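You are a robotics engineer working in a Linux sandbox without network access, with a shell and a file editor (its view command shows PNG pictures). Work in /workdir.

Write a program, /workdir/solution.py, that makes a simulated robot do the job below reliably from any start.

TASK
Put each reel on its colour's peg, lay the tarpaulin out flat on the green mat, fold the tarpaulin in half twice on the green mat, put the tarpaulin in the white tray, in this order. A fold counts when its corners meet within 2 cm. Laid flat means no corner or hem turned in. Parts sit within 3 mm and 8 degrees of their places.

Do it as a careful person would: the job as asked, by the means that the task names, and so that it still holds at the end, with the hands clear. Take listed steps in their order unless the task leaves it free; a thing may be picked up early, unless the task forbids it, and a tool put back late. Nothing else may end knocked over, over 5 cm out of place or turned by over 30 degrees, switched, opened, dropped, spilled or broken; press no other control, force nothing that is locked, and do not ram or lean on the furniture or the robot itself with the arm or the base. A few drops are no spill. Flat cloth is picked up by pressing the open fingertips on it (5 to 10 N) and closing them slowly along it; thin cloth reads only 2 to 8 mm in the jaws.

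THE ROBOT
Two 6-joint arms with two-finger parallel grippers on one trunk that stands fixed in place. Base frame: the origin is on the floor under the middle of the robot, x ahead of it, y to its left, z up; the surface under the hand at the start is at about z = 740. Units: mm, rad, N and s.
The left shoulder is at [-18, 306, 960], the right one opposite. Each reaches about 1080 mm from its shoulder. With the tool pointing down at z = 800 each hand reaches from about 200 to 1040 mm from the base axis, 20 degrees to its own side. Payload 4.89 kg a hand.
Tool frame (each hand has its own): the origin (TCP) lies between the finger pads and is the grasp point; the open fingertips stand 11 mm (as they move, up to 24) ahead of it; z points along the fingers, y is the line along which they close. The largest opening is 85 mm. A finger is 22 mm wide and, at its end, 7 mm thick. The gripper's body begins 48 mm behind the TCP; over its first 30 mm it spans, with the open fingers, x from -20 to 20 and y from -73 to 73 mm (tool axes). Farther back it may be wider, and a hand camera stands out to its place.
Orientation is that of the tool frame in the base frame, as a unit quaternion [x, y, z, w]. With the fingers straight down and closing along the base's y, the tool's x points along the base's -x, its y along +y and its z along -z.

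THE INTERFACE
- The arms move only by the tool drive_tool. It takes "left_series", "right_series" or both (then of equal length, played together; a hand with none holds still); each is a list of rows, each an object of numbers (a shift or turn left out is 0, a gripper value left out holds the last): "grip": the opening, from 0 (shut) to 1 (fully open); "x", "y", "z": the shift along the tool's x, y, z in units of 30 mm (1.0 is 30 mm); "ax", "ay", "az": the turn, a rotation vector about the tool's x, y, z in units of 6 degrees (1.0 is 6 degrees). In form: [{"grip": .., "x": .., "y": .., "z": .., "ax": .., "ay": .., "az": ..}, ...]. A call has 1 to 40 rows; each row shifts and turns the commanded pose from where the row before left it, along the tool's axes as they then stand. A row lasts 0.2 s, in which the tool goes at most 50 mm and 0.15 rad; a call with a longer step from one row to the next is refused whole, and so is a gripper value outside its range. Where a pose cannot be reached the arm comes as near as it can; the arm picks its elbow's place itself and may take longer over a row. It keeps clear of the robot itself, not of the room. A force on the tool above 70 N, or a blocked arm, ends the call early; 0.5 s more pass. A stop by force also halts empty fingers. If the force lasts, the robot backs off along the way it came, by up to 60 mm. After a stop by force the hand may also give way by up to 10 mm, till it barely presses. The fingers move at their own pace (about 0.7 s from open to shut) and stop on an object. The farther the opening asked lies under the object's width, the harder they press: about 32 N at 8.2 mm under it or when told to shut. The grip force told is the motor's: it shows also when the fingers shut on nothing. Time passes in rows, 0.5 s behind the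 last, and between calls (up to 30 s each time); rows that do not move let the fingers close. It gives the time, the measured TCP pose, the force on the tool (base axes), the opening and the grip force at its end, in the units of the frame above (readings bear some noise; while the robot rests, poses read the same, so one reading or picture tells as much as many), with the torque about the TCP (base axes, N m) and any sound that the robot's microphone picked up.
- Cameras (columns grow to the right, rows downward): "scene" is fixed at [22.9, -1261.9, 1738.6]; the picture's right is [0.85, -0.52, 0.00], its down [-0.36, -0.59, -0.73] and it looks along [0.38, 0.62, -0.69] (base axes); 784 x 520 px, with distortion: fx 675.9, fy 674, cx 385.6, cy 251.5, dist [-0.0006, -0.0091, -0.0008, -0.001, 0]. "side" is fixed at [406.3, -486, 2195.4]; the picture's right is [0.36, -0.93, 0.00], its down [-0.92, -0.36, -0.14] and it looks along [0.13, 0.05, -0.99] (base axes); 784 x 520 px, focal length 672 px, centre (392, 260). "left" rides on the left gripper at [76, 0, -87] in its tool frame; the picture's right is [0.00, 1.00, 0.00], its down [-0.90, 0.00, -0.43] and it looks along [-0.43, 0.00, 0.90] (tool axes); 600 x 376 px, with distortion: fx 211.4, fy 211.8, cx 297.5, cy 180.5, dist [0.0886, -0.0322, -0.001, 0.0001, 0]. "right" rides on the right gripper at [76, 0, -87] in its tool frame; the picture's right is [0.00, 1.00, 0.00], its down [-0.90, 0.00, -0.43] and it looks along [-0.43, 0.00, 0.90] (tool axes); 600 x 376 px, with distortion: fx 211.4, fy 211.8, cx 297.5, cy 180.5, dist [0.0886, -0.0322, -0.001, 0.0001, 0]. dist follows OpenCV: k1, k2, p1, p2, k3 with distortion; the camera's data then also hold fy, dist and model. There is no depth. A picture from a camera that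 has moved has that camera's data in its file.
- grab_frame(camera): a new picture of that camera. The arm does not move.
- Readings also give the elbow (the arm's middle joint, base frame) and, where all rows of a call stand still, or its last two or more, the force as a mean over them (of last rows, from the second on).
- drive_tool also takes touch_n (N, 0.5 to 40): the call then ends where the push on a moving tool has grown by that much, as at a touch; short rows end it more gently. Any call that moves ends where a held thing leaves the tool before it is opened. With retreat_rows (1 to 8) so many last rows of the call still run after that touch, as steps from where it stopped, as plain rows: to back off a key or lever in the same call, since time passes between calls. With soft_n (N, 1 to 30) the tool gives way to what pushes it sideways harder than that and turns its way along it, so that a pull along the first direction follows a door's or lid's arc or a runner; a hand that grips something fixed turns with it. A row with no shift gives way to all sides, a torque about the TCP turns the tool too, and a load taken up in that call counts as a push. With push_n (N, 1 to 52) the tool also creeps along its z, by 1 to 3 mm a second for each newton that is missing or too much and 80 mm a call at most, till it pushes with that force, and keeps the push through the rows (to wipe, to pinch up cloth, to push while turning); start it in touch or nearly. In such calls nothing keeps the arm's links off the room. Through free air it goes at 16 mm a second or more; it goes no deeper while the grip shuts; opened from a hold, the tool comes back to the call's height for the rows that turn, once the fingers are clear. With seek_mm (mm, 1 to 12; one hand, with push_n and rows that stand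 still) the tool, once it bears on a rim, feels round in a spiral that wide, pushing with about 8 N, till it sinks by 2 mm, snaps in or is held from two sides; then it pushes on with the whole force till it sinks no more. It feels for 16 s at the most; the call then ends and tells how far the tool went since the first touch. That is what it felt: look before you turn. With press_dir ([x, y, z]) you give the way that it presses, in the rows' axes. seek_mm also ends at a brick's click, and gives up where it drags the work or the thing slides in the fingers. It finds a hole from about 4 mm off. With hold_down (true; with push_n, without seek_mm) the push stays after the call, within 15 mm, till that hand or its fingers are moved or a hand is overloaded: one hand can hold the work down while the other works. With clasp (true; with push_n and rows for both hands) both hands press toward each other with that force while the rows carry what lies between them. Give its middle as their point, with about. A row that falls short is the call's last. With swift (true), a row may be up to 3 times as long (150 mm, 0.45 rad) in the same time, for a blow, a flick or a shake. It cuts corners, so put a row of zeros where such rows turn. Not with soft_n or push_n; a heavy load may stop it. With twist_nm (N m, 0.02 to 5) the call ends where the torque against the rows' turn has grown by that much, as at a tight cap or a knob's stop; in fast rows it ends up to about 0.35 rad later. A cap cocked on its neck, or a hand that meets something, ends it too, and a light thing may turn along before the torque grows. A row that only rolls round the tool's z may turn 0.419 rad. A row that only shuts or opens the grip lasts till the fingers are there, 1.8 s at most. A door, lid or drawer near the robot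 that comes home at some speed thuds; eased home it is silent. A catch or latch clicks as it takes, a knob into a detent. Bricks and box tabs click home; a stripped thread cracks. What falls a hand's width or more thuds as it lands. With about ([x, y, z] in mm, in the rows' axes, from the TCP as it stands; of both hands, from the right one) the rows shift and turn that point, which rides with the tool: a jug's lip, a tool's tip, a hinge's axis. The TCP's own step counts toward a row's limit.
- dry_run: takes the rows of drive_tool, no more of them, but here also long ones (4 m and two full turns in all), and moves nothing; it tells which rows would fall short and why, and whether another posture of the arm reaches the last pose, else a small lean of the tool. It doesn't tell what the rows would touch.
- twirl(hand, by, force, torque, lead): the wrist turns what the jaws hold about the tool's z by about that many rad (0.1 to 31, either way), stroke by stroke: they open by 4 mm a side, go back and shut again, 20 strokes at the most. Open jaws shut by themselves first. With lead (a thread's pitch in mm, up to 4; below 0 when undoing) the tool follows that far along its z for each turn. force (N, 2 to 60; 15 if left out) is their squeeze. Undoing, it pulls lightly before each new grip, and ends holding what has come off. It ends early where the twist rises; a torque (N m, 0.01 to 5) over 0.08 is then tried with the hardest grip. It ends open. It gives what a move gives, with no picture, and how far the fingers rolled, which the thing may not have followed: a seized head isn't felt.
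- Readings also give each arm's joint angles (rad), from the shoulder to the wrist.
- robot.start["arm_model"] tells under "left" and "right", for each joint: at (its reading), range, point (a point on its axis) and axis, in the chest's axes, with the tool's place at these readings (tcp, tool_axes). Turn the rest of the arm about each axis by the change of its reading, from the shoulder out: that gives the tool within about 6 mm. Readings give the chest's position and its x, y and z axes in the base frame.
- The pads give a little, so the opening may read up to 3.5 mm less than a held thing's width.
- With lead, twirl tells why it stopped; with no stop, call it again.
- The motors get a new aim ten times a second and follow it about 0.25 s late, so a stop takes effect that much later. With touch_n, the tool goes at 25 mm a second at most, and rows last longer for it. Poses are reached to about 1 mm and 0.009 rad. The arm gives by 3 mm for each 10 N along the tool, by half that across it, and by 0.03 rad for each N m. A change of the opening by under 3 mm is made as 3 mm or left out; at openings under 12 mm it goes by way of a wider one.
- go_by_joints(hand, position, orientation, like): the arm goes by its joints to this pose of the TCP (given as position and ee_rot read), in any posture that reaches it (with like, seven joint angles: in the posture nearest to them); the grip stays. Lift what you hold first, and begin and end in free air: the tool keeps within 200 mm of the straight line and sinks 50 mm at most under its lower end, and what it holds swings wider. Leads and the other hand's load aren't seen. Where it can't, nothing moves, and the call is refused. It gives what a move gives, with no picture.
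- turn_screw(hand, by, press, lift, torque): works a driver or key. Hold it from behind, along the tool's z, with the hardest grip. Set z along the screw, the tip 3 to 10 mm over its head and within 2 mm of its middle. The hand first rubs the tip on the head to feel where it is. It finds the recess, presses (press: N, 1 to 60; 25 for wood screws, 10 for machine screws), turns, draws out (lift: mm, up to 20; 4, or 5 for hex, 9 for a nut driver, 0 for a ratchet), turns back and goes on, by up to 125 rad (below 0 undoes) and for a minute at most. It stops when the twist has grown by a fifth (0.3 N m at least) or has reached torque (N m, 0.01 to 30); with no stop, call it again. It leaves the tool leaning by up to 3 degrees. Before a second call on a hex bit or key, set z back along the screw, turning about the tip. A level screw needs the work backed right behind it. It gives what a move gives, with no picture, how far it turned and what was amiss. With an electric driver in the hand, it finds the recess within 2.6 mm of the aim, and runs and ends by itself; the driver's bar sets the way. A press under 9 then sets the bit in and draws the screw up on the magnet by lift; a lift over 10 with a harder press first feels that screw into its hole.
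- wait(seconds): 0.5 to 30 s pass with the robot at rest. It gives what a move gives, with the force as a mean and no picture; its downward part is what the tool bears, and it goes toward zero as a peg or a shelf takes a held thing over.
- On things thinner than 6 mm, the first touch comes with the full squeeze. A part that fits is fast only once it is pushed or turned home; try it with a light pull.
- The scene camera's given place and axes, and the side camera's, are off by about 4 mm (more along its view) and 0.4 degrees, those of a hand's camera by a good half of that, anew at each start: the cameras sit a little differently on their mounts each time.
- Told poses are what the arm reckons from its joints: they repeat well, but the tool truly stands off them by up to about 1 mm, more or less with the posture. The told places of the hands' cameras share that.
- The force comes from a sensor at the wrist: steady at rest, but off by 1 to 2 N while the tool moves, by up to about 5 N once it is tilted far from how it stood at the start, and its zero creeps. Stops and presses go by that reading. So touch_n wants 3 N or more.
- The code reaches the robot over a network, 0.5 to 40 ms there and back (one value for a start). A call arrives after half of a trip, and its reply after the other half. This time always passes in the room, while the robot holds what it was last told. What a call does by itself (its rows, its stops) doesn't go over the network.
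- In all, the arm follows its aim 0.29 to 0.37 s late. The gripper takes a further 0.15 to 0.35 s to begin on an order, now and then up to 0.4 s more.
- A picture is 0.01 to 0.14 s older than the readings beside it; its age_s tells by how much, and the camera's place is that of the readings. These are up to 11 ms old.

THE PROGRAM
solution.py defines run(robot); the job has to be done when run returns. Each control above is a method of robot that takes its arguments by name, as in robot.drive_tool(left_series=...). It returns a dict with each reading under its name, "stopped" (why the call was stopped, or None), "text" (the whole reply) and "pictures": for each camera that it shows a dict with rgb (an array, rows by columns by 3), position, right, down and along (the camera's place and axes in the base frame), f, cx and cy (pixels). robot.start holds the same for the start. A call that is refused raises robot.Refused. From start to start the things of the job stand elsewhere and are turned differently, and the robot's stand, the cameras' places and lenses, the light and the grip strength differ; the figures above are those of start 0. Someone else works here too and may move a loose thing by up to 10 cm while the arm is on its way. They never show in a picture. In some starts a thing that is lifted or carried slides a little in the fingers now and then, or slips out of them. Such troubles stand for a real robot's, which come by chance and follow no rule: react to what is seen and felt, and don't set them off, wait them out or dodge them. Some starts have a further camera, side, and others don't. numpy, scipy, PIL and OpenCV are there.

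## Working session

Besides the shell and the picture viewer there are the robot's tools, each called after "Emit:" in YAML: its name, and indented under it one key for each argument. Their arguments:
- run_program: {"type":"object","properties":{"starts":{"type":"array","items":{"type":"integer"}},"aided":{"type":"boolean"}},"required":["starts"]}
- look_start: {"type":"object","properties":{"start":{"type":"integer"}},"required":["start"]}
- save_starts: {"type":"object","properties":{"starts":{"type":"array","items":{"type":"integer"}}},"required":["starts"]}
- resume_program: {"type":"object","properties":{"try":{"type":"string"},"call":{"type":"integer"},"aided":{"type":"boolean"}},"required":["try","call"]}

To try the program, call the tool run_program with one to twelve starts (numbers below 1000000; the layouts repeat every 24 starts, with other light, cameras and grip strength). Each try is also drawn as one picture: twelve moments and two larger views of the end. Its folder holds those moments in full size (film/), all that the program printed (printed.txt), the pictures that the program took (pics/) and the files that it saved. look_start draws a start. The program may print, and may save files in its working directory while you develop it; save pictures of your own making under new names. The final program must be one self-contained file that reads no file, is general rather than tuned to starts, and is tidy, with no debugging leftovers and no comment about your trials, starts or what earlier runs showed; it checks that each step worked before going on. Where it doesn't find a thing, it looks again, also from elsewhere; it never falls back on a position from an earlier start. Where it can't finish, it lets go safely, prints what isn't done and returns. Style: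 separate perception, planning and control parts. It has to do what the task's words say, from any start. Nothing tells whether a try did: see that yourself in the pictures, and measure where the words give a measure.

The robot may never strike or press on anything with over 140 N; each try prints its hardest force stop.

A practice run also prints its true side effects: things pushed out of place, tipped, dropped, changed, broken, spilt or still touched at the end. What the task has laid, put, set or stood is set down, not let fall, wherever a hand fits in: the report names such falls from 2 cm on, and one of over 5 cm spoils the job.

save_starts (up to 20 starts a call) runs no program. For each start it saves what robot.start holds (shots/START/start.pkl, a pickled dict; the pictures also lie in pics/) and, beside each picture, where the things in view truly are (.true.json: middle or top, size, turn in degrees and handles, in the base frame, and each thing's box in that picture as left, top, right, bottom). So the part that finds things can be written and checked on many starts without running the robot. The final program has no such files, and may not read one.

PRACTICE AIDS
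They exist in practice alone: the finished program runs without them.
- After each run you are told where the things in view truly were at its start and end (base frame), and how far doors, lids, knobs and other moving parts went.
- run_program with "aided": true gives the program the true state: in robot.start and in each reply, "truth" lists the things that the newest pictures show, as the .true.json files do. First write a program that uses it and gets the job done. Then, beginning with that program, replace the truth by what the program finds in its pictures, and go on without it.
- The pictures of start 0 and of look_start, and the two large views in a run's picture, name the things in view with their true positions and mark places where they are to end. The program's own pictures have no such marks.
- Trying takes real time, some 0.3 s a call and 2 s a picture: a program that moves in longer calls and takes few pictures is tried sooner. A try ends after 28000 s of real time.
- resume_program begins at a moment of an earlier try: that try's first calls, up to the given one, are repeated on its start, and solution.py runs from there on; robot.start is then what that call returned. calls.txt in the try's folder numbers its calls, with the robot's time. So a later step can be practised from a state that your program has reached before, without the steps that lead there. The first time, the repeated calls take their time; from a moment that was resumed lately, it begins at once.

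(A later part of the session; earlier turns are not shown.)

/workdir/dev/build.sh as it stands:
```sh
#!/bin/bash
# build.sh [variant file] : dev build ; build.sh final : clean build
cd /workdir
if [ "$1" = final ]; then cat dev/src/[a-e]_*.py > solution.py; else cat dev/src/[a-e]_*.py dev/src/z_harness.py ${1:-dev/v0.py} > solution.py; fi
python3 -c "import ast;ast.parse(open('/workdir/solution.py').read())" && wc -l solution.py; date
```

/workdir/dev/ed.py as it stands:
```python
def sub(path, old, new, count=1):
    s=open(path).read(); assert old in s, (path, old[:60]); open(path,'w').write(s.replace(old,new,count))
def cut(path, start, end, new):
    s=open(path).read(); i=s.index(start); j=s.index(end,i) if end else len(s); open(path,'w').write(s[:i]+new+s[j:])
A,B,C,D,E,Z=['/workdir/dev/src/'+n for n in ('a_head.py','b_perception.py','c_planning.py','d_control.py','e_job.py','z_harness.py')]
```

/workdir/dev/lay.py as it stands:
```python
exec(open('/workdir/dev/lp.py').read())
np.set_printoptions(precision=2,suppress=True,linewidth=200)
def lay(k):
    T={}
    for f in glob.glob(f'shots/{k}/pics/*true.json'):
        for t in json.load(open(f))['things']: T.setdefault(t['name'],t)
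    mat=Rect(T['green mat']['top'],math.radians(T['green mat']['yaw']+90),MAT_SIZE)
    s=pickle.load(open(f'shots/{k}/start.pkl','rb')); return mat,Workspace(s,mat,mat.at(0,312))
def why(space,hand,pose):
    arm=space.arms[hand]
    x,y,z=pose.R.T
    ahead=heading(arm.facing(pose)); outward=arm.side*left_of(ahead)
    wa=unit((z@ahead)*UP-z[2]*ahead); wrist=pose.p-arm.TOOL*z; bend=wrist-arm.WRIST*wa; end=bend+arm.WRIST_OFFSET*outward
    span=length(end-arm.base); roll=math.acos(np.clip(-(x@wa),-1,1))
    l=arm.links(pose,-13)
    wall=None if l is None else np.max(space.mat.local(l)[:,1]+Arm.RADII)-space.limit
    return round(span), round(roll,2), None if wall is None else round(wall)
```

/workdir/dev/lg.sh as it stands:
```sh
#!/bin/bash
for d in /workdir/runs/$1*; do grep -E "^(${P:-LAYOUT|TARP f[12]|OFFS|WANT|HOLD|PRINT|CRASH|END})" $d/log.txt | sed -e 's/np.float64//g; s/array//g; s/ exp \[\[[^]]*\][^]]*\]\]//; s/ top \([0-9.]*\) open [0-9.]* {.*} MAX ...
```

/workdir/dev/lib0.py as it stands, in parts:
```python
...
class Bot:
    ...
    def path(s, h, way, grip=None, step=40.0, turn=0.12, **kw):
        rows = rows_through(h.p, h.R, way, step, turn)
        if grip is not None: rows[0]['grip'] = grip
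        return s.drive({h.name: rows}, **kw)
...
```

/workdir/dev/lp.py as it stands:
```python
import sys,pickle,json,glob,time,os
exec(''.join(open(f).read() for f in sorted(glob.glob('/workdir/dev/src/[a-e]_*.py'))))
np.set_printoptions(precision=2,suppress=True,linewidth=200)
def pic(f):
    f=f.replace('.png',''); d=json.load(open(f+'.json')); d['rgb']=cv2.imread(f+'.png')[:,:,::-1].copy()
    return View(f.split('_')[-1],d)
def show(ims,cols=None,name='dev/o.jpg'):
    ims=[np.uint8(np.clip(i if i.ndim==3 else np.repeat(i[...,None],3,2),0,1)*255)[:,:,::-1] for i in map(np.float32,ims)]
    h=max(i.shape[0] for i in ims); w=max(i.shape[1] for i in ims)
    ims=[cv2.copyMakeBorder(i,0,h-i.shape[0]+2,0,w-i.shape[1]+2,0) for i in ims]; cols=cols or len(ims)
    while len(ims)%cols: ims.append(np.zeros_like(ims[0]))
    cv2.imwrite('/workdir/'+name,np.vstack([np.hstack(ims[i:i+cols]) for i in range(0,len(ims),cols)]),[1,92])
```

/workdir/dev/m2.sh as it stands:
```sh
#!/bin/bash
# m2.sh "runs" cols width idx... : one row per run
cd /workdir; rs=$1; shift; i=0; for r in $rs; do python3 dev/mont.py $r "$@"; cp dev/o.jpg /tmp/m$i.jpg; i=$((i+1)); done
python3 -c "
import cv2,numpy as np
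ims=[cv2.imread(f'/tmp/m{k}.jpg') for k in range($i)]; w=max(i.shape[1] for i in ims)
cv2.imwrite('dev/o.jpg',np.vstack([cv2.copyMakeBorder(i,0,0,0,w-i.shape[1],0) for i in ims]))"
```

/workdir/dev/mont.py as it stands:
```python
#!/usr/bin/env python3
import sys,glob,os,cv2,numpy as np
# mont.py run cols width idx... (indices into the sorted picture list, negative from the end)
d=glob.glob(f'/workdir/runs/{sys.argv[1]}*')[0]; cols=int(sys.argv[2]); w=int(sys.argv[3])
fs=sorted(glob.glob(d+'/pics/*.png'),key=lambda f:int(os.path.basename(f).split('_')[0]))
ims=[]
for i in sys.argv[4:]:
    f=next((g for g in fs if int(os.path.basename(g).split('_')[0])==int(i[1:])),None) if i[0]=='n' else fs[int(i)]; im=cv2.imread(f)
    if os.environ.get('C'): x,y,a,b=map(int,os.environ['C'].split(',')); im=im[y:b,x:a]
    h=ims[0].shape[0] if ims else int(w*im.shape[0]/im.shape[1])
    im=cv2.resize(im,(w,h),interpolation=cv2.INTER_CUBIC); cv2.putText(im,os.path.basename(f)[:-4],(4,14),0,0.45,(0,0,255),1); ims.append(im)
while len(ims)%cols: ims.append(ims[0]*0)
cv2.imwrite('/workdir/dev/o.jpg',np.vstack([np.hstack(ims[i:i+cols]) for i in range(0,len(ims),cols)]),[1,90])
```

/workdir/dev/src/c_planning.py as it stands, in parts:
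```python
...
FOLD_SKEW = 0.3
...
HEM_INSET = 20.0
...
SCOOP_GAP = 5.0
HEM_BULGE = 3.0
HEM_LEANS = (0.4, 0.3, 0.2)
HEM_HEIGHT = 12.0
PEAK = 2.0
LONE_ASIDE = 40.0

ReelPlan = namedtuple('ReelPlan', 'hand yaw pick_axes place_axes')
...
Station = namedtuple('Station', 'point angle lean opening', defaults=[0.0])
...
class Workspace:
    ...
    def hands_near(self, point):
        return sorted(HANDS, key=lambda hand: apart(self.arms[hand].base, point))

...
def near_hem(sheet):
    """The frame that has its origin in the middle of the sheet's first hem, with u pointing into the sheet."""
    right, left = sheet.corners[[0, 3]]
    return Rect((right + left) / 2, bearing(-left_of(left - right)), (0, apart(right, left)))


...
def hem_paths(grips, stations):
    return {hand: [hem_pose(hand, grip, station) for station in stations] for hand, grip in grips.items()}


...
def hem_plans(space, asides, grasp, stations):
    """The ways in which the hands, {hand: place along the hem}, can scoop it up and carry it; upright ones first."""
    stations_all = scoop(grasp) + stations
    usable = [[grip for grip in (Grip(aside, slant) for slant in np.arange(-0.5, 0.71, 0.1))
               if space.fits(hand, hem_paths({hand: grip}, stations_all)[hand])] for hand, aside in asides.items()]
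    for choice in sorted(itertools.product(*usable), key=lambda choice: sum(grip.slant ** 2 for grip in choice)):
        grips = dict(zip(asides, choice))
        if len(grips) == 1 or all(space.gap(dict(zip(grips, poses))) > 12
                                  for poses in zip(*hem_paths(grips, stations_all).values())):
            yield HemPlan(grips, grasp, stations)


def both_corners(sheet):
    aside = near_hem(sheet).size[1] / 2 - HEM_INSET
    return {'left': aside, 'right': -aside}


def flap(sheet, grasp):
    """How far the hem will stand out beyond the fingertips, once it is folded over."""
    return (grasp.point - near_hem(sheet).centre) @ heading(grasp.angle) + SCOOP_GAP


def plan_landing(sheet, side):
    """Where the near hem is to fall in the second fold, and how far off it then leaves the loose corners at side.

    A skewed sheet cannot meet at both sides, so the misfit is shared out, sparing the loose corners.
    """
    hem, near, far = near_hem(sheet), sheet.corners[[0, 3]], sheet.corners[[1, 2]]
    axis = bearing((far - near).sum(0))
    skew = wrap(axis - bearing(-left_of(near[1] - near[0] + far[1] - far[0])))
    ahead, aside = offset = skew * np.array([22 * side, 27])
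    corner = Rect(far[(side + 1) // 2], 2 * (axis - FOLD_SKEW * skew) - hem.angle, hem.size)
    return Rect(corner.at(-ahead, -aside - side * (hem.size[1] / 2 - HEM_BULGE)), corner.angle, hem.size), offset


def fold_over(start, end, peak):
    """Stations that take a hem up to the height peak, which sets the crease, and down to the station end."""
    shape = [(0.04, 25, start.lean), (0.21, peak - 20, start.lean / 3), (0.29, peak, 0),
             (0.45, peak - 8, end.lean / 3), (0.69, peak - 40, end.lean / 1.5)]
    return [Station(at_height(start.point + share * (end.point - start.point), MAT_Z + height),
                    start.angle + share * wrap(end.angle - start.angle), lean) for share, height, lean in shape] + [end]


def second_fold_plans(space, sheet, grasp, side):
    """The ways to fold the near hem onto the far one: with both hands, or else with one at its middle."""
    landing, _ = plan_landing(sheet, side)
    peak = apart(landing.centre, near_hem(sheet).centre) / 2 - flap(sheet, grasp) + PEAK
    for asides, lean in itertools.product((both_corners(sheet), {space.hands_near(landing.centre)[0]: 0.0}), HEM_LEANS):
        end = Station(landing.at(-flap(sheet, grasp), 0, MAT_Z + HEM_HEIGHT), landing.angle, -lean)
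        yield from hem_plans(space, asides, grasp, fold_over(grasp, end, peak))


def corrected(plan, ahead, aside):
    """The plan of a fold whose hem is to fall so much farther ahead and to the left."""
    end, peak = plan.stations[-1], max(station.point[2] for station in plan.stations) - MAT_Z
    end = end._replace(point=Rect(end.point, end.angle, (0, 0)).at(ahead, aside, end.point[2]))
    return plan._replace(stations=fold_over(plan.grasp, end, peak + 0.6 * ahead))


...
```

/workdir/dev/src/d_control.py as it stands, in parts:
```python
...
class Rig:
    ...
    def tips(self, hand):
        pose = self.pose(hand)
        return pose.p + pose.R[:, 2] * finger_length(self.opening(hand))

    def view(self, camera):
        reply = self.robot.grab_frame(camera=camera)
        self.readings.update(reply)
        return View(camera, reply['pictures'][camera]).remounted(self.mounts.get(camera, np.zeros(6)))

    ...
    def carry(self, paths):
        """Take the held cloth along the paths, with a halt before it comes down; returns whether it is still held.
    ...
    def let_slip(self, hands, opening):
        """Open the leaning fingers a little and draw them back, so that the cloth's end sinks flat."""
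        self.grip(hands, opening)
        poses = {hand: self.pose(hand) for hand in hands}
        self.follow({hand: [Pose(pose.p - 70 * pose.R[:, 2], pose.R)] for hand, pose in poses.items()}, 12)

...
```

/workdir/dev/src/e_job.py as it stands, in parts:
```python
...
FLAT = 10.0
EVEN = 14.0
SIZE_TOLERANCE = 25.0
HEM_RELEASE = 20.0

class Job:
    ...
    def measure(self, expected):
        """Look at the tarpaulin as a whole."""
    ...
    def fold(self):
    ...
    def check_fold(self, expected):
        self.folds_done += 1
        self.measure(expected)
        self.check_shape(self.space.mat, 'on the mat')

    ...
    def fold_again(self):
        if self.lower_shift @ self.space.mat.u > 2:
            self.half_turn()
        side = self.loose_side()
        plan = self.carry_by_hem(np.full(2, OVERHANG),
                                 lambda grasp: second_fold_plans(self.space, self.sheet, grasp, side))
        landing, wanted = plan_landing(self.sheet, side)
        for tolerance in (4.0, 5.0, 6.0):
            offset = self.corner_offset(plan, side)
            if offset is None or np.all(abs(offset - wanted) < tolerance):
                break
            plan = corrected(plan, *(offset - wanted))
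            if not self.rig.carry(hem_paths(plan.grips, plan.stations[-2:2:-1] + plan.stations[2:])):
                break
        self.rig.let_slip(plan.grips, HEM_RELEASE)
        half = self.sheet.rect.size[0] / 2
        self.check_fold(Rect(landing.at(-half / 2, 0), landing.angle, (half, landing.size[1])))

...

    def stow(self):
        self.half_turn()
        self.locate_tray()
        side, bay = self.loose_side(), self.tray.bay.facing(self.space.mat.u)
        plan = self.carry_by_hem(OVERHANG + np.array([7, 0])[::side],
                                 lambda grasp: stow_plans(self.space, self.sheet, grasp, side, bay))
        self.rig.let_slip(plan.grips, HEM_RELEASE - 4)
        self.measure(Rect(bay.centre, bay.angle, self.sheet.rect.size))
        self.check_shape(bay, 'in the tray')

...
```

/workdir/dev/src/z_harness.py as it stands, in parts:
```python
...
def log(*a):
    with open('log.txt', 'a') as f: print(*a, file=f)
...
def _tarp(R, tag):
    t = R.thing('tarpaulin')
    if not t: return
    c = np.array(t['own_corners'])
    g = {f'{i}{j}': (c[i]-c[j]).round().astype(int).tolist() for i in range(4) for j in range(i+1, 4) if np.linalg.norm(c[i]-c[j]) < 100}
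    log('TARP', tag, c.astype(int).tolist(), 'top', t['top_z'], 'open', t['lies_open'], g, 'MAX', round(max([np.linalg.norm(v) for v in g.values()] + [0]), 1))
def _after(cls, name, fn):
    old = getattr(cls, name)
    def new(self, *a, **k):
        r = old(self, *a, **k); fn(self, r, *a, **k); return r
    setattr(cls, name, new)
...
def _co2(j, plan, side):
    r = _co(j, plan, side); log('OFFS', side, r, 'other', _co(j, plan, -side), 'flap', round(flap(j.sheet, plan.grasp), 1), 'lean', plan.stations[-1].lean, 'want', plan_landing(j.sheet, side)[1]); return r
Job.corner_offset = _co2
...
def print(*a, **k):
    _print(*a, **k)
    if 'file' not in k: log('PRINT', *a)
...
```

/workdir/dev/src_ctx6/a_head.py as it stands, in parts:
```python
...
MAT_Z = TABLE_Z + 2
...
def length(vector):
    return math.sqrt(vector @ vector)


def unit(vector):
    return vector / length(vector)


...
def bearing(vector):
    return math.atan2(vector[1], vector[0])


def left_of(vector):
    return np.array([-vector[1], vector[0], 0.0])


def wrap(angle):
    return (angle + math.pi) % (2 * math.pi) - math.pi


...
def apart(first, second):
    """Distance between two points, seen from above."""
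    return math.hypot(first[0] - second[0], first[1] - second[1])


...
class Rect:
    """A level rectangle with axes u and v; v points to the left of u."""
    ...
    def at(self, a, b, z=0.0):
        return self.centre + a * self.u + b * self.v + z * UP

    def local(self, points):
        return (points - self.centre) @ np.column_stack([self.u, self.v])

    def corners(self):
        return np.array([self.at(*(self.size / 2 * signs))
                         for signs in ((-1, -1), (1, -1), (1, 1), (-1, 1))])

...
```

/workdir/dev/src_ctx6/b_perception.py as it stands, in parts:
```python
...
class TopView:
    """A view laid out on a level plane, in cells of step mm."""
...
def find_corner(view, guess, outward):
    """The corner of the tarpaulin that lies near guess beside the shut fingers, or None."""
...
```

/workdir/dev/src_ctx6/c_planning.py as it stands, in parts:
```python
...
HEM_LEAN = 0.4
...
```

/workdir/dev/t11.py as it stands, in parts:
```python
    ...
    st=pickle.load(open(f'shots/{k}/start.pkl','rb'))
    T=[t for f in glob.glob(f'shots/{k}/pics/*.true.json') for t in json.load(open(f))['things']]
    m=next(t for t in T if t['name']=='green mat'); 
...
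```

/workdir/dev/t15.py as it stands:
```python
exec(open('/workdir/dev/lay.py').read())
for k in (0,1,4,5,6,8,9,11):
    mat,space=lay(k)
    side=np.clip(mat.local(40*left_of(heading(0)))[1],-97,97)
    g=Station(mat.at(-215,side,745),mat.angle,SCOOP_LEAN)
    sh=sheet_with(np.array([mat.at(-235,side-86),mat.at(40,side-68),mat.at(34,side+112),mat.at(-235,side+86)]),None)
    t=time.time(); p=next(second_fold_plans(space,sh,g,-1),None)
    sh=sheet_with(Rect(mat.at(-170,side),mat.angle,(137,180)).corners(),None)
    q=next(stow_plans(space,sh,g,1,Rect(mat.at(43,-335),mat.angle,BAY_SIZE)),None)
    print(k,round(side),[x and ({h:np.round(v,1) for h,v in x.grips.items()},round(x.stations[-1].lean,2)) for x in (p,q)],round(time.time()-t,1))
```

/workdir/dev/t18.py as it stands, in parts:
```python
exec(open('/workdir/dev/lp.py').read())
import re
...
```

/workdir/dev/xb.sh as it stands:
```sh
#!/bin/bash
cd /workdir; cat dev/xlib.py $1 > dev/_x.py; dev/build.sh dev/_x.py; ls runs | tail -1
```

```bash
cd /workdir; cat > dev/sm.py <<'E'
#!/usr/bin/env python3
import sys,glob,re
for d in sorted(glob.glob(f'/workdir/runs/{sys.argv[1]}*')):
    L=open(d+'/log.txt').read().replace('np.float64','').replace('array','').split('\n'); out=[]
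    for l in L:
        l=re.sub(r'\s+',' ',l)
        if l.startswith('LAYOUT'): out.append('\n'+d.split('/')[-1]+' '+l[7:-9])
        elif re.match('TARP f[12]',l): out.append(l[5:7]+':'+l.split()[-1])
        elif l.startswith('SHEET 2'): last=re.findall(r'\[[^][]*\]',l)[1]
        elif l.startswith('TENT'): out.append('T'+l.split(' true')[0][11:].replace(' ',''))
        elif l.startswith('OFFS'): out.append('\n    '+l.split(' flap')[0][5:]+' lean'+l.split('lean')[1][:5])
        elif l.startswith('HOLD'): out.append('\n  H'+l[5:].replace("'left': ",'L').replace("'right': ",'R').replace(' ','').replace('(','').replace(')',''))
        elif l.startswith(('PRINT','CRASH')): out.append('\n  '+l[6:150])
        elif 'STOP' in l and 'touch_n' not in l: out.append('\n  '+l[:30]+l[l.index('STOP'):][:120])
        elif l.startswith('END'): out.append('t='+l.split()[-1]+' size '+locals().get('last',''))
    print(' '.join(out),end='')
print()
E
python3 dev/sm.py 034
```

```text
034_start0 0 {} T[[7.3,0.4],[4.6,-9.8]] f1:9.7 f1:9.1 f1:8.8 f1:8.8 
  HTrue{R[0.,-0.]}open[85.2,2.4] 
    -1 None other None lean -0.4 f2:42.4 f2:42.7 f2:41.4 
  HTrue{R[40.,-0.]}open[85.2,9.6] f2:50.3 
  Stopped: it does not lie neatly folded in the tray. 
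  Not done: the tarpaulin in the tray. t=302.1 size [125.7 111.2]
034_start10 10 {} 
   #41 t75.6 r165 9 rows {} ('l'STOP stopped in row 7 (left hand): the held thing left the tool; the commanded pose is now the measured one 
  The green reel: stopped in row 7 (left hand): the held thing left the tool; the commanded pose is now the measured one. T[[-9.2,-6.3],[-6.6,4.0]] f1:11.4 f1:11.2 f1:11.9 
  HTrue{L[65.7,-0.],R[-65.7,0.1]}open[2.6,2.9] 
    -1 [3.3 3.7] other [13.9 17.9] lean -0.4 
    -1 [1.8 1.4] other [14.2 15.5] lean -0.4 f2:11.9 f2:11.4 f2:11.5 
  HTrue{L[68.9,-0.],R[-68.9,-0.]}open[4.5,3.8] f2:13.5 
  Done. t=331.5 size [126.3 179.8]
034_start11 11 {} T[[-5.9,-8.1],[-9.5,-1.1]] f1:10.5 f1:11.0 f1:10.7 
  HTrue{L[66.4,-0.],R[-66.4,0.6]}open[2.4,2.9] 
    -1 [-1.3 5.8] other [15.2 13.5] lean -0.2 f2:12.9 f2:12.9 f2:12.8 
  HTrue{L[66.9,-0.],R[-66.9,-0.]}open[4.8,4.5] f2:12.1 
  Done. t=299.0 size [135.3 190.1]
034_start13 13 {} T[[-8.0,-9.4],[-6.5,4.0]] f1:12.2 f1:12.8 f1:12.4 
  HTrue{L[66.6,-0.],R[-66.6,-0.]}open[2.8,2.8] 
    -1 [0.6 4.7] other [16.1 12.3] lean -0.4 f2:13.2 f2:13.2 f2:11.8 
  HTrue{L[68.7,-0.],R[-68.7,-0.]}open[4.9,4.9] f2:14.7 
  Done. t=299.6 size [133.8 183.5]
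034_start19 19 {} T[[-4.6,-9.4],[-8.6,3.9]] f1:10.8 f1:10.5 f1:10.4 
  HTrue{L[66.3,-0.],R[-66.3,-0.]}open[2.4,2.7] 
    -1 [-2.1 -0.6] other [13.7 15.1] lean -0.4 f2:13.2 f2:13.2 f2:15.4 
  HTrue{L[68.9,-0.],R[-68.9,-0.]}open[4.8,3.9] f2:17.2 
  Done. t=303.7 size [128.7 186.1]
034_start6 6 {} T[[-6.5,-6.1],[-8.2,2.1]] f1:9.2 f1:9.1 f1:9.2 f1:9.7 f1:9.0 f1:9.5 
  HTrue{L[65.7,-0.],R[-65.7,0.7]}open[2.8,3.2] 
    -1 [-10.2 -0.9] other [16.4 9.2] lean -0.4 
    -1 [8. 6.5] other [25.9 14.7] lean -0.4 
    -1 [-10.3 0.3] other [12.7 12.5] lean -0.4 f2:11.7 f2:10.0 f2:12.2 
  HTrue{L[66.6,-0.],R[-66.6,-0.]}open[4.8,4.8] f2:14.4 
  Done. t=354.0 size [131.2 182.4]
```

```bash
cd /workdir; cat > dev/t19.py <<'E'
import sys,glob,re,json,numpy as np
np.set_printoptions(precision=1,suppress=True,linewidth=200)
for d in sorted(sum([glob.glob(f'/workdir/runs/{a}*') for a in sys.argv[1:]],[])):
    L=open(d+'/log.txt').read().split('\n'); out=[]
    for i,l in enumerate(L):
        if l.startswith('OFFS'): o=re.findall(r'\[[^]]*\]',l)[:1]
        if l.startswith('TARP f2'):
            c=np.array(json.loads(l[8:l.index(' top')]),float)[:,:2]
            sh=np.array(json.loads(L[i-1][L[i-1].rindex('[['):]),float); mid=sh.mean(0)
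            k=np.argmin(np.linalg.norm(sh-c.mean(0),axis=1)); e=[sh[k]-sh[(k+1)%4],sh[k]-sh[k-1]]; e.sort(key=np.linalg.norm)
            a=e[0]/np.linalg.norm(e[0]); b=np.array([-a[1],a[0]]); b*=np.sign(b@e[1]); F=np.array([a,b])
            out.append((F@(c[:2].mean(0)-c[2:].mean(0)), F@(c[0]-c[1]), F@(c[2]-c[3]), l.split()[-1]))
    if out: print(d.split('/')[-1],o,'| mid',*[x[0] for x in out],'| top',out[0][1],out[-1][1],'| low',out[0][2],out[-1][2],out[0][3],out[-1][3])
E
python3 dev/t19.py 026 028 034; ls runs/034_start0/pics | grep png | tail -12 | tr '\n' ' '; P="SHEET|TARP|SHIFT|PINCH" dev/lg.sh 034_start0 190 | tail -18; python3 dev/mont.py 034_start0 4 400 -10 -9 -8 -6 -5 -4 -3 -1
```

```text
026_start4 ['[-1.3  2.6]'] | mid [ 3. -0.] [ 3.5 -0.4] [ 4.  -0.3] [2.4 3.1] | top [1.2 5.2] [-1.3  7. ] | low [9.6 3.5] [11.9  3.5] 11.2 12.4
028_start4 ['[-2.5  1.6]'] | mid [ 4.2 -0.9] [ 4.6 -1.3] [ 5.  -0.8] [ 5.9 35.2] | top [1.3 5.2] [9.4 6.9] | low [9.6 3.4] [18.2 20.7] 11.8 52.8
034_start0 ['[-1.4  1.7]'] | mid [-19.6  -2.9] [-19.5  -1.7] [-13.7  -1.3] [ 0.7 -8.9] | top [22.4 35.9] [35.2 32.7] | low [4.1 8.3] [ 8.2 10.3] 42.4 50.3
034_start10 ['[1.8 1.4]'] | mid [0.3 4.5] [0.1 4. ] [1.  4.5] [-1.7  4.9] | top [1.7 6.1] [1.8 6.1] | low [8.8 3.5] [0.9 4. ] 11.9 13.5
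034_start11 ['[-1.3  5.8]'] | mid [3.7 3.8] [3.9 3.1] [5.1 3.4] [3.9 4.1] | top [0.5 6.1] [-0.2  7. ] | low [8.9 1.8] [5.9 3.2] 12.9 12.1
034_start13 ['[0.6 4.7]'] | mid [2.6 2.9] [2.9 2.1] [2.5 2. ] [5.  2.6] | top [3.  7.5] [1.9 7. ] | low [9.6 3.3] [11.9  4.2] 13.2 14.7
034_start19 ['[-2.1 -0.6]'] | mid [2.6 3.8] [2.5 3. ] [4.5 4. ] [6.5 4.4] | top [0.  9.1] [ 0.1 10. ] | low [6.5 4.7] [11.   4.9] 13.2 17.2
034_start6 ['[-10.3   0.3]'] | mid [-6.   4.4] [-4.8  3.6] [-3.7  3.3] [-0.8  5. ] | top [0.  5.1] [1.2 6. ] | low [8.1 5.7] [13.2  5.6] 11.7 14.4
115_left.png 116_right.png 126_right.png 137_right.png 139_right.png 147_right.png 155_right.png 168_right.png 176_right.png 178_right.png 186_right.png 199_right.png PINCH True {'left': (([ 534.2,-329.2]),-44,([ 2.,-2.]),2.9,([ 3.3,-2.7, 2.7])),'right': (([ 712.7,-499.6]),-44,([0.,0.]),2.4,([0.3,0.2,0.3]))} dir -133.7 [-93.7 122. ]
SHEET 1 [[ 608.5 -448. ] -134.1 [179.6 274.8]] [[574,-290],[443,-418],[646,-605],[771,-480]]
TARP f1 [[772,-479,746],[765,-475,746],[574,-290,746],[572,-299,743]] top 758.0 MAX 9.7
SHIFT [ 8.4 -8.4  0. ] [0.7 0.7 0. ]
SHEET 1 [[ 620.4 -457.6] 40.6 [181.5 273.3]] [[639,-617],[784,-502],[598,-299],[460,-412]]
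TARP f1 [[459,-413,746],[466,-418,746],[640,-617,746],[643,-609,743]] top 757.0 MAX 9.1
SHEET 1 [[ 506.1 -433.1] -42.5 [272.8 178. ]] [[343,-405],[544,-588],[674,-457],[463,-282]]
TARP f1 [[340,-407,736],[346,-411,739],[545,-588,746],[547,-580,743]] top 758.0 MAX 8.8
SHEET 1 [[ 505.1 -432.8] -42.8 [267.9 176.2]] [[345,-404],[540,-586],[671,-457],[464,-285]]
TARP f1 [[339,-407,730],[345,-410,734],[542,-587,746],[544,-579,743]] top 758.0 MAX 8.8
SHEET 2 [[ 550.6 -478.2] -43.0 [126.6 189.9]] [[435,-506],[531,-583],[668,-453],[569,-370]]
TARP f2 [[526,-589,743],[531,-547,746],[541,-587,745],[543,-578,743]] top 764.0 MAX 42.4
SHEET 2 [[ 553.1 -475.1] 133.7 [130.  193.5]] [[669,-455],[580,-365],[433,-495],[530,-586]]
TARP f2 [[581,-368,743],[574,-410,746],[566,-370,745],[564,-378,743]] top 764.0 MAX 42.7
SHEET 2 [[ 456.7 -379.8] -44.4 [120.3 187.7]] [[345,-403],[434,-488],[568,-353],[479,-276]]
TARP f2 [[481,-273,730],[470,-310,745],[466,-277,722],[466,-286,721]] top 763.0 MAX 41.4
SHEET 2 [[ 459.3 -684.4] -41.2 [125.7 111.2]] [[345,-693],[485,-743],[541,-691],[466,-610]]
TARP f2 [[543,-686,746],[495,-686,761],[531,-694,760],[518,-692,773]] top 794.0 MAX 50.3
```

View /workdir/dev/o.jpg

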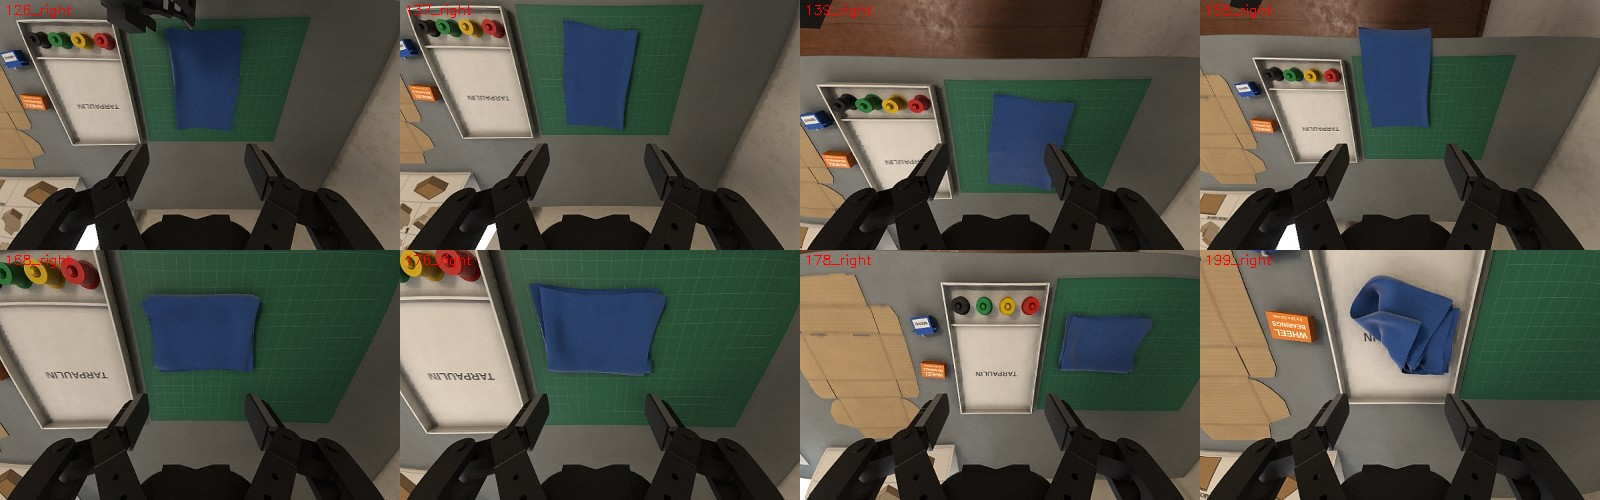

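```bash
cd /workdir; grep -B4 -E "^OFFS" runs/034_start6/log.txt | grep -E "rows|OFFS" | sed "s/np.float64//g" | cut -c1-220; ls runs/034_start6/pics | grep png | tail -13 | tr '\n' ' '; cat > /tmp/v.py <<'E'
exec(open('/workdir/dev/lp.py').read())
fs=sorted(glob.glob('runs/034_start6/pics/*.png'),key=lambda f:int(os.path.basename(f).split('_')[0]))[-11:-5:2]
ims=[]
for f in fs:
    v=pic(f); ims.append(v.rgb[:,100:500]); v.finger_slope=0.5
    t=TopView(v,Rect((795,70),0,(130,130)),744,0.35); ims.append(t.rgb*0.4)
    T=f.replace('.png','.true.json'); print(f, os.path.exists(T))
show(ims,6)
E
python3 /tmp/v.py
```

```text
  #144 t252.4 r906 9 rows {} ('l', [607.7, 212.3, 877.8], [0.1, 0.6, 0.0], 2.4) ('r', [614.7, 66.6, 869.7], [0.0, -0.3, -0.5], 2.8) 
  #145 t255.7 r946 13 rows {} ('l', [772.4, 223.7, 777.1], [-0.2, 0.6, 0.7], 2.4) ('r', [791.0, 77.3, 772.4], [-1.5, -0.4, 3.1], 2.8) 
OFFS -1 [-10.2  -0.9] other [16.4  9.2] flap 22.4 lean -0.4 want [-1.6  2. ]
  #148 t259.1 r990 13 rows {} ('l', [605.1, 211.6, 874.4], [0.1, 0.0, 0.4], 2.4) ('r', [611.9, 64.6, 867.8], [-0.2, 0.1, 0.0], 2.4) 
  #149 t262.6 r1028 13 rows {} ('l', [764.3, 217.5, 777.0], [-0.1, 1.1, 0.2], 2.4) ('r', [782.8, 72.5, 772.3], [-1.0, -0.9, 2.6], 2.4) 
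OFFS -1 [8.  6.5] other [25.9 14.7] flap 22.4 lean -0.4 want [-1.6  2. ]
  #152 t265.8 r1066 13 rows {} ('l', [607.4, 214.1, 880.3], [0.2, -0.3, 0.5], 2.4) ('r', [614.1, 66.4, 873.7], [-0.2, -0.1, 0.2], 2.4) 
  #153 t269.1 r1104 13 rows {} ('l', [773.4, 224.9, 776.5], [-0.3, 0.3, 0.0], 2.4) ('r', [792.7, 78.8, 772.7], [-0.7, -0.2, 2.3], 2.4) 
OFFS -1 [-10.3   0.3] other [12.7 12.5] flap 22.4 lean -0.4 want [-1.6  2. ]
161_left.png 168_left.png 179_right.png 180_left.png 183_right.png 184_left.png 188_right.png 189_left.png 197_left.png 205_left.png 207_left.png 215_left.png 229_left.png runs/034_start6/pics/179_right.png False
runs/034_start6/pics/183_right.png False
runs/034_start6/pics/188_right.png False
```

View /workdir/dev/o.jpg

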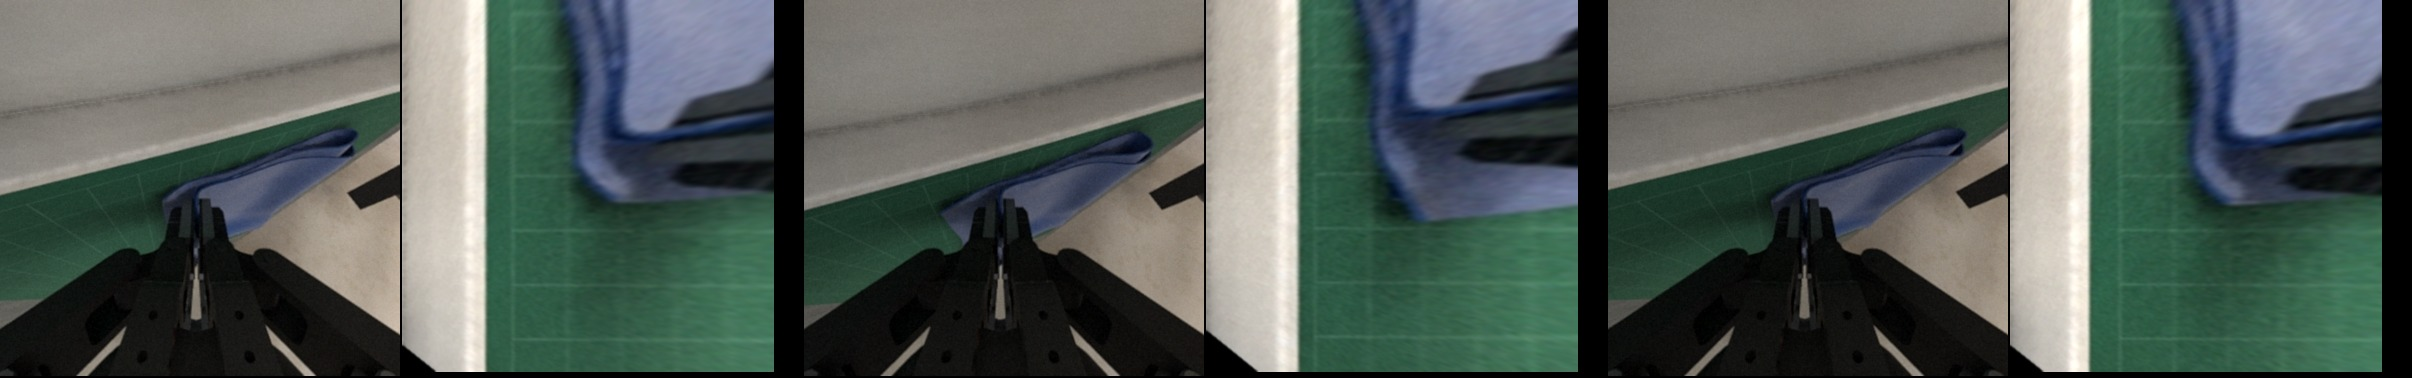

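```bash
cd /workdir; cat > /tmp/e4.py <<'EOF'
exec(open('/workdir/dev/ed.py').read())
sub(C,'HEM_BULGE = 3.0\nHEM_LEANS = (0.4, 0.3, 0.2)\n','HEM_LEAN = 0.2\n')
sub(C,'np.arange(-0.5, 0.71, 0.1)','np.arange(-0.5, 0.66, 0.05)')
sub(C,'LONE_ASIDE = 40.0\n','LONE_ASIDE = 30.0\nFOLD_ASIDE = 30.0\n')
cut(C,'def plan_landing(','def fold_over(','''def plan_landing(sheet, side):
    """Where the near hem is to fall in the second fold.

    A skewed sheet cannot meet exactly at both sides, so it is made to meet at side, where the loose corners are.
    """
    hem, near, far = near_hem(sheet), sheet.corners[[0, 3]], sheet.corners[[1, 2]]
    axis = bearing((far - near).sum(0))
    skew = wrap(axis - bearing(-left_of(near[1] - near[0] + far[1] - far[0])))
    corner = Rect(far[(side + 1) // 2], 2 * (axis - FOLD_SKEW * skew) - hem.angle, hem.size)
    return Rect(corner.at(0, -side * hem.size[1] / 2), corner.angle, hem.size)


''')
cut(C,'def second_fold_plans(','def corrected(','''def second_fold_plans(space, sheet, grasp, side):
    """The ways to fold the near hem onto the far one: with both hands, or else with one near the loose corners."""
    landing = plan_landing(sheet, side)
    end = Station(landing.at(-flap(sheet, grasp), 0, MAT_Z + HEM_HEIGHT), landing.angle, -HEM_LEAN)
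    stations = fold_over(grasp, end, apart(landing.centre, near_hem(sheet).centre) / 2 - flap(sheet, grasp) + PEAK)
    for asides in (both_corners(sheet), {space.hands_near(landing.centre)[0]: side * FOLD_ASIDE}):
        yield from hem_plans(space, asides, grasp, stations)


''')
cut(E,'        landing, wanted = plan_landing','    def stow(','''        for _ in range(2):
            offset = self.corner_offset(plan, side)
            if offset is None or length(offset) < MET:
                break
            plan = corrected(plan, *(0.7 * offset))
            if not self.rig.carry(hem_paths(plan.grips, plan.stations[-2:2:-1] + plan.stations[2:])):
                break
        self.rig.let_slip(plan.grips, HEM_RELEASE)
        landing, half = plan_landing(self.sheet, side), self.sheet.rect.size[0] / 2
        self.check_fold(Rect(landing.at(-half / 2, 0), landing.angle, (half, landing.size[1])))

    def corner_offset(self, plan, side):
        """How far the lower corner at side lies ahead and to the left of where the held one will fall.

        None where the camera of the hand that holds that corner has no steep view of it.
        """
        hand = 'left' if side > 0 else 'right'
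        if len(plan.grips) == 1 or plan.grips[hand].slant > 0.46:
            return None
        held = Rect(self.rig.tips(hand), plan.stations[-1].angle, (0, 0))
        landing = held.at(flap(self.sheet, plan.grasp), side * HEM_INSET, MAT_Z + 2)
        corner = find_corner(self.rig.view(hand), landing, unit(held.u + side * held.v))
        return None if corner is None else held.local(corner) - held.local(landing)

''')
sub(E,'EVEN = 14.0\n','EVEN = 14.0\nMET = 8.0\n')
sub(Z,", 'want', plan_landing(j.sheet, side)[1]","")
EOF
python3 /tmp/e4.py; python3 dev/t15.py | cut -c1-100; grep -n "grab_frame" runs/034_start0/calls.txt | tail -11 | tr '\n' ';'; cat > dev/x9.py <<'E'
PARENT = '034'
DEFAULTS = {}
PARAMS = {35: {}, 36: {'FOLD_ASIDE': 45., 'LONE_ASIDE': 20.}}
def _cs(rig, r, paths):
    rig.view('scene'); _tarp(rig.robot, 'carry')
_after(Rig, 'carry', _cs)
def experiment(job):
    job.measure(Rect((620.4, -457.6), math.radians(40.6), (181.5, 273.3)))
    job.open_side = -job.space.mat.v; job.lower_shift = -job.space.mat.u
    job.fold_again()
    job.stow()
E
dev/xb.sh dev/x9.py
```

```text
0 -97 [({'right': array([-30.,  -0.])}, -0.2), ({'right': array([30., -0.])}, np.float64(-0.6))] 0.1
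1 -97 [({'left': array([66., -0.]), 'right': array([-66.,   0.])}, -0.2), ({'left': array([70., -0.]
4 -97 [({'left': array([66., -0.]), 'right': array([-66.,   0.])}, -0.2), ({'left': array([70., -0.]
5 -97 [({'left': array([66., -0.]), 'right': array([-66.,   0.])}, -0.2), ({'left': array([70., -0.]
6 -97 [({'left': array([66., -0.]), 'right': array([-66. ,   0.1])}, -0.2), ({'left': array([70., -0
8 -97 [({'left': array([66., -0.]), 'right': array([-66.,   0.])}, -0.2), ({'left': array([70., -0.]
9 -97 [({'left': array([66., -0.]), 'right': array([-66.,   0.])}, -0.2), ({'left': array([70., -0.]
11 -97 [({'left': array([66., -0.]), 'right': array([-66. ,   0.5])}, -0.2), ({'left': array([70., -
93:93 154.7 s grab_frame;102:102 170.4 s grab_frame;111:111 193.7 s grab_frame;113:113 195.7 s grab_frame;120:120 206.4 s grab_frame;127:127 216.2 s grab_frame;138:138 240.2 s grab_frame;145:145 258.4 s grab_frame;147:147 260.9 s grab_frame;154:154 271.5 s grab_frame;165:165 299.3 s grab_frame;1892 solution.py
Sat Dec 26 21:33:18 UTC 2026
034_start6
```

Emit:
resume_program:
  try: "034_start0"
  call: 111
  aided: true

```text
start 0: the program ran to its end; ended at 300 s after 59 calls; force stops 0; side effects: none; picture: runs/035_start0/film.png
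truly, at the start (base frame, mm): red strap reel middle [610.0, -623.0, 755.0], turned -151.0 degrees; yellow strap reel middle [541.0, -532.0, 755.0], turned -167.0 degrees; green strap reel middle [606.0, -323.0, 755.0], turned -153.0 degrees; black strap reel middle [485.0, -445.0, 755.0], turned 73.0 degrees; tarpaulin middle [882.0, -227.0, 741.0], its own corners [[1109.0, -261.0, 745.0], [856.0, -9.0, 743.0], [664.0, -189.0, 745.0], [917.0, -445.0, 741.0]], 100% lying open; green mat top [636.0, -438.0, 742.0], turned -135.0 degrees; white tray top [430.0, -706.0, 745.0], turned -135.0 degrees; white tray middle [403.0, -679.0, 758.0], turned -135.0 degrees; bearing packet middle [308.0, -810.0, 749.0], turned -141.0 degrees; spare servo middle [232.0, -733.0, 750.0], turned -127.0 degrees; spares box left side middle [231.0, -849.0, 741.0], turned to -0.0 degrees (shut 90.0, open 0.0); spares box left back ear middle [293.0, -912.0, 741.0], turned to 0.0 degrees (shut 90.0, open 0.0); spares box left front ear middle [168.0, -786.0, 741.0], turned to -0.0 degrees (shut 90.0, open 0.0)
truly, at the end (base frame, mm): red strap reel middle [365.0, -538.0, 758.0], turned -151.0 degrees; yellow strap reel middle [331.0, -573.0, 758.0], turned -167.0 degrees; green strap reel middle [296.0, -608.0, 758.0], turned -152.0 degrees; black strap reel middle [261.0, -642.0, 758.0], turned 73.0 degrees; tarpaulin middle [437.0, -694.0, 757.0], its own corners [[545.0, -713.0, 747.0], [531.0, -688.0, 748.0], [534.0, -691.0, 750.0], [520.0, -683.0, 757.0]], 22% lying open; green mat top [636.0, -438.0, 742.0], turned -135.0 degrees; white tray top [429.0, -705.0, 745.0], turned -135.0 degrees; white tray middle [402.0, -679.0, 758.0], turned -135.0 degrees; bearing packet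 middle [308.0, -810.0, 749.0], turned -141.0 degrees; spare servo middle [232.0, -733.0, 750.0], turned -127.0 degrees; spares box left back ear middle [293.0, -912.0, 741.0], turned to 0.0 degrees (shut 90.0, open 0.0); spares box left side middle [231.0, -849.0, 741.0], turned to -0.0 degrees (shut 90.0, open 0.0); spares box left lid wing middle [350.0, -982.0, 741.0], turned to 0.0 degrees (shut 90.0, open 0.0); spares box left front ear middle [168.0, -786.0, 741.0], turned to -0.0 degrees (shut 90.0, open 0.0); spares box back wall middle [214.0, -992.0, 741.0], turned to -0.0 degrees (shut 90.0, open 0.0); spares box middle [151.0, -929.0, 741.0], turned -135.0 degrees
truly, parts that move: spares box left side turns from 90 (shut) to 0 (open) degrees: -0 at the start, -0 to -0 on the way, -0 at the end; spares box left back ear turns from 90 (shut) to 0 (open) degrees: 0 at the start, 0 to 0 on the way, 0 at the end; spares box left front ear turns from 90 (shut) to 0 (open) degrees: -0 at the start, -0 to -0 on the way, -0 at the end; spares box inner wall turns from 90 (shut) to 0 (open) degrees: -0 at the start, -0 to -0 on the way, -0 at the end; spares box left lid wing turns from 90 (shut) to 0 (open) degrees: 0 at the start, 0 to 0 on the way, 0 at the end; spares box front wall turns from 90 (shut) to 0 (open) degrees: -0 at the start, -0 to -0 on the way, -0 at the end; spares box back wall turns from 90 (shut) to 0 (open) degrees: -0 at the start, -0 to -0 on the way, -0 at the end; spares box lid turns from 90 (shut) to 0 (open) degrees: -0 at the start, -0 to -0 on the way, -0 at the end
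CRASH
```

Emit:
resume_program:
  try: "034_start0"
  call: 111
  aided: true

```text
start 0: the program ran to its end; ended at 252 s after 41 calls; force stops 0; side effects: none; picture: runs/036_start0/film.png
truly, at the start (base frame, mm): red strap reel middle [610.0, -623.0, 755.0], turned -151.0 degrees; yellow strap reel middle [541.0, -532.0, 755.0], turned -167.0 degrees; green strap reel middle [606.0, -323.0, 755.0], turned -153.0 degrees; black strap reel middle [485.0, -445.0, 755.0], turned 73.0 degrees; tarpaulin middle [882.0, -227.0, 741.0], its own corners [[1109.0, -261.0, 745.0], [856.0, -9.0, 743.0], [664.0, -189.0, 745.0], [917.0, -445.0, 741.0]], 100% lying open; green mat top [636.0, -438.0, 742.0], turned -135.0 degrees; white tray top [430.0, -706.0, 745.0], turned -135.0 degrees; white tray middle [403.0, -679.0, 758.0], turned -135.0 degrees; bearing packet middle [308.0, -810.0, 749.0], turned -141.0 degrees; spare servo middle [232.0, -733.0, 750.0], turned -127.0 degrees; spares box left side middle [231.0, -849.0, 741.0], turned to -0.0 degrees (shut 90.0, open 0.0); spares box left back ear middle [293.0, -912.0, 741.0], turned to 0.0 degrees (shut 90.0, open 0.0); spares box left front ear middle [168.0, -786.0, 741.0], turned to -0.0 degrees (shut 90.0, open 0.0)
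truly, at the end (base frame, mm): red strap reel middle [365.0, -538.0, 758.0], turned -151.0 degrees; yellow strap reel middle [331.0, -573.0, 758.0], turned -167.0 degrees; green strap reel middle [296.0, -608.0, 758.0], turned -152.0 degrees; black strap reel middle [261.0, -642.0, 758.0], turned 73.0 degrees; tarpaulin middle [502.0, -432.0, 743.0], its own corners [[340.0, -407.0, 730.0], [346.0, -411.0, 735.0], [544.0, -586.0, 746.0], [546.0, -578.0, 743.0]], 52% lying open; green mat top [636.0, -438.0, 742.0], turned -135.0 degrees; white tray top [429.0, -705.0, 745.0], turned -135.0 degrees; white tray middle [402.0, -679.0, 758.0], turned -135.0 degrees
truly, parts that move: spares box left side turns from 90 (shut) to 0 (open) degrees: -0 at the start, -0 to -0 on the way, -0 at the end; spares box left back ear turns from 90 (shut) to 0 (open) degrees: 0 at the start, 0 to 0 on the way, 0 at the end; spares box left front ear turns from 90 (shut) to 0 (open) degrees: -0 at the start, -0 to -0 on the way, -0 at the end
The fingers did not hold the whole hem.
CRASH
```

```bash
cd /workdir; for r in 035 036; do P="LAYOUT|TARP (f2|carry)|HOLD|PRINT|CRASH" dev/lg.sh $r; done; dev/m2.sh "035 036" 4 400 -8 -3 -2 -1
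```

```text
LAYOUT 0 {} 21:46:05
HOLD True {'right': ([-30. , -0.1])} open [85.2,2.4]
TARP carry [[536,-581,770],[534,-579,766],[543,-590,746],[545,-581,743]] top 779.0 MAX 28.5
TARP f2 [[539,-590,748],[539,-587,746],[543,-590,745],[544,-581,743]] top 778.0 MAX 11.4
TARP f2 [[603,-390,748],[601,-394,746],[600,-390,745],[597,-397,743]] top 775.0 MAX 10.5
TARP f2 [[470,-276,739],[468,-280,739],[467,-276,736],[466,-286,733]] top 774.0 MAX 12.3
HOLD True {'right': ([30.,-0.])} open [85.2,4.3]
TARP carry [[535,-697,767],[525,-680,769],[527,-682,773],[514,-676,774]] top 787.0 MAX 30.5
TARP f2 [[545,-713,747],[531,-688,748],[534,-691,750],[520,-683,757]] top 791.0 MAX 40.3
CRASH Traceback (most recent call last):
LAYOUT 0 {'FOLD_ASIDE': 45.0,'LONE_ASIDE': 20.0} 21:57:48
HOLD False {'right': ([-45. , -0.1])} open [85.2,0.0]
PRINT The fingers did not hold the whole hem.
HOLD True {'right': ([-45. , -0.1])} open [85.2,77.3]
TARP carry [[340,-407,730],[346,-411,735],[544,-586,746],[546,-578,743]] top 758.0 MAX 8.8
CRASH Traceback (most recent call last):
```

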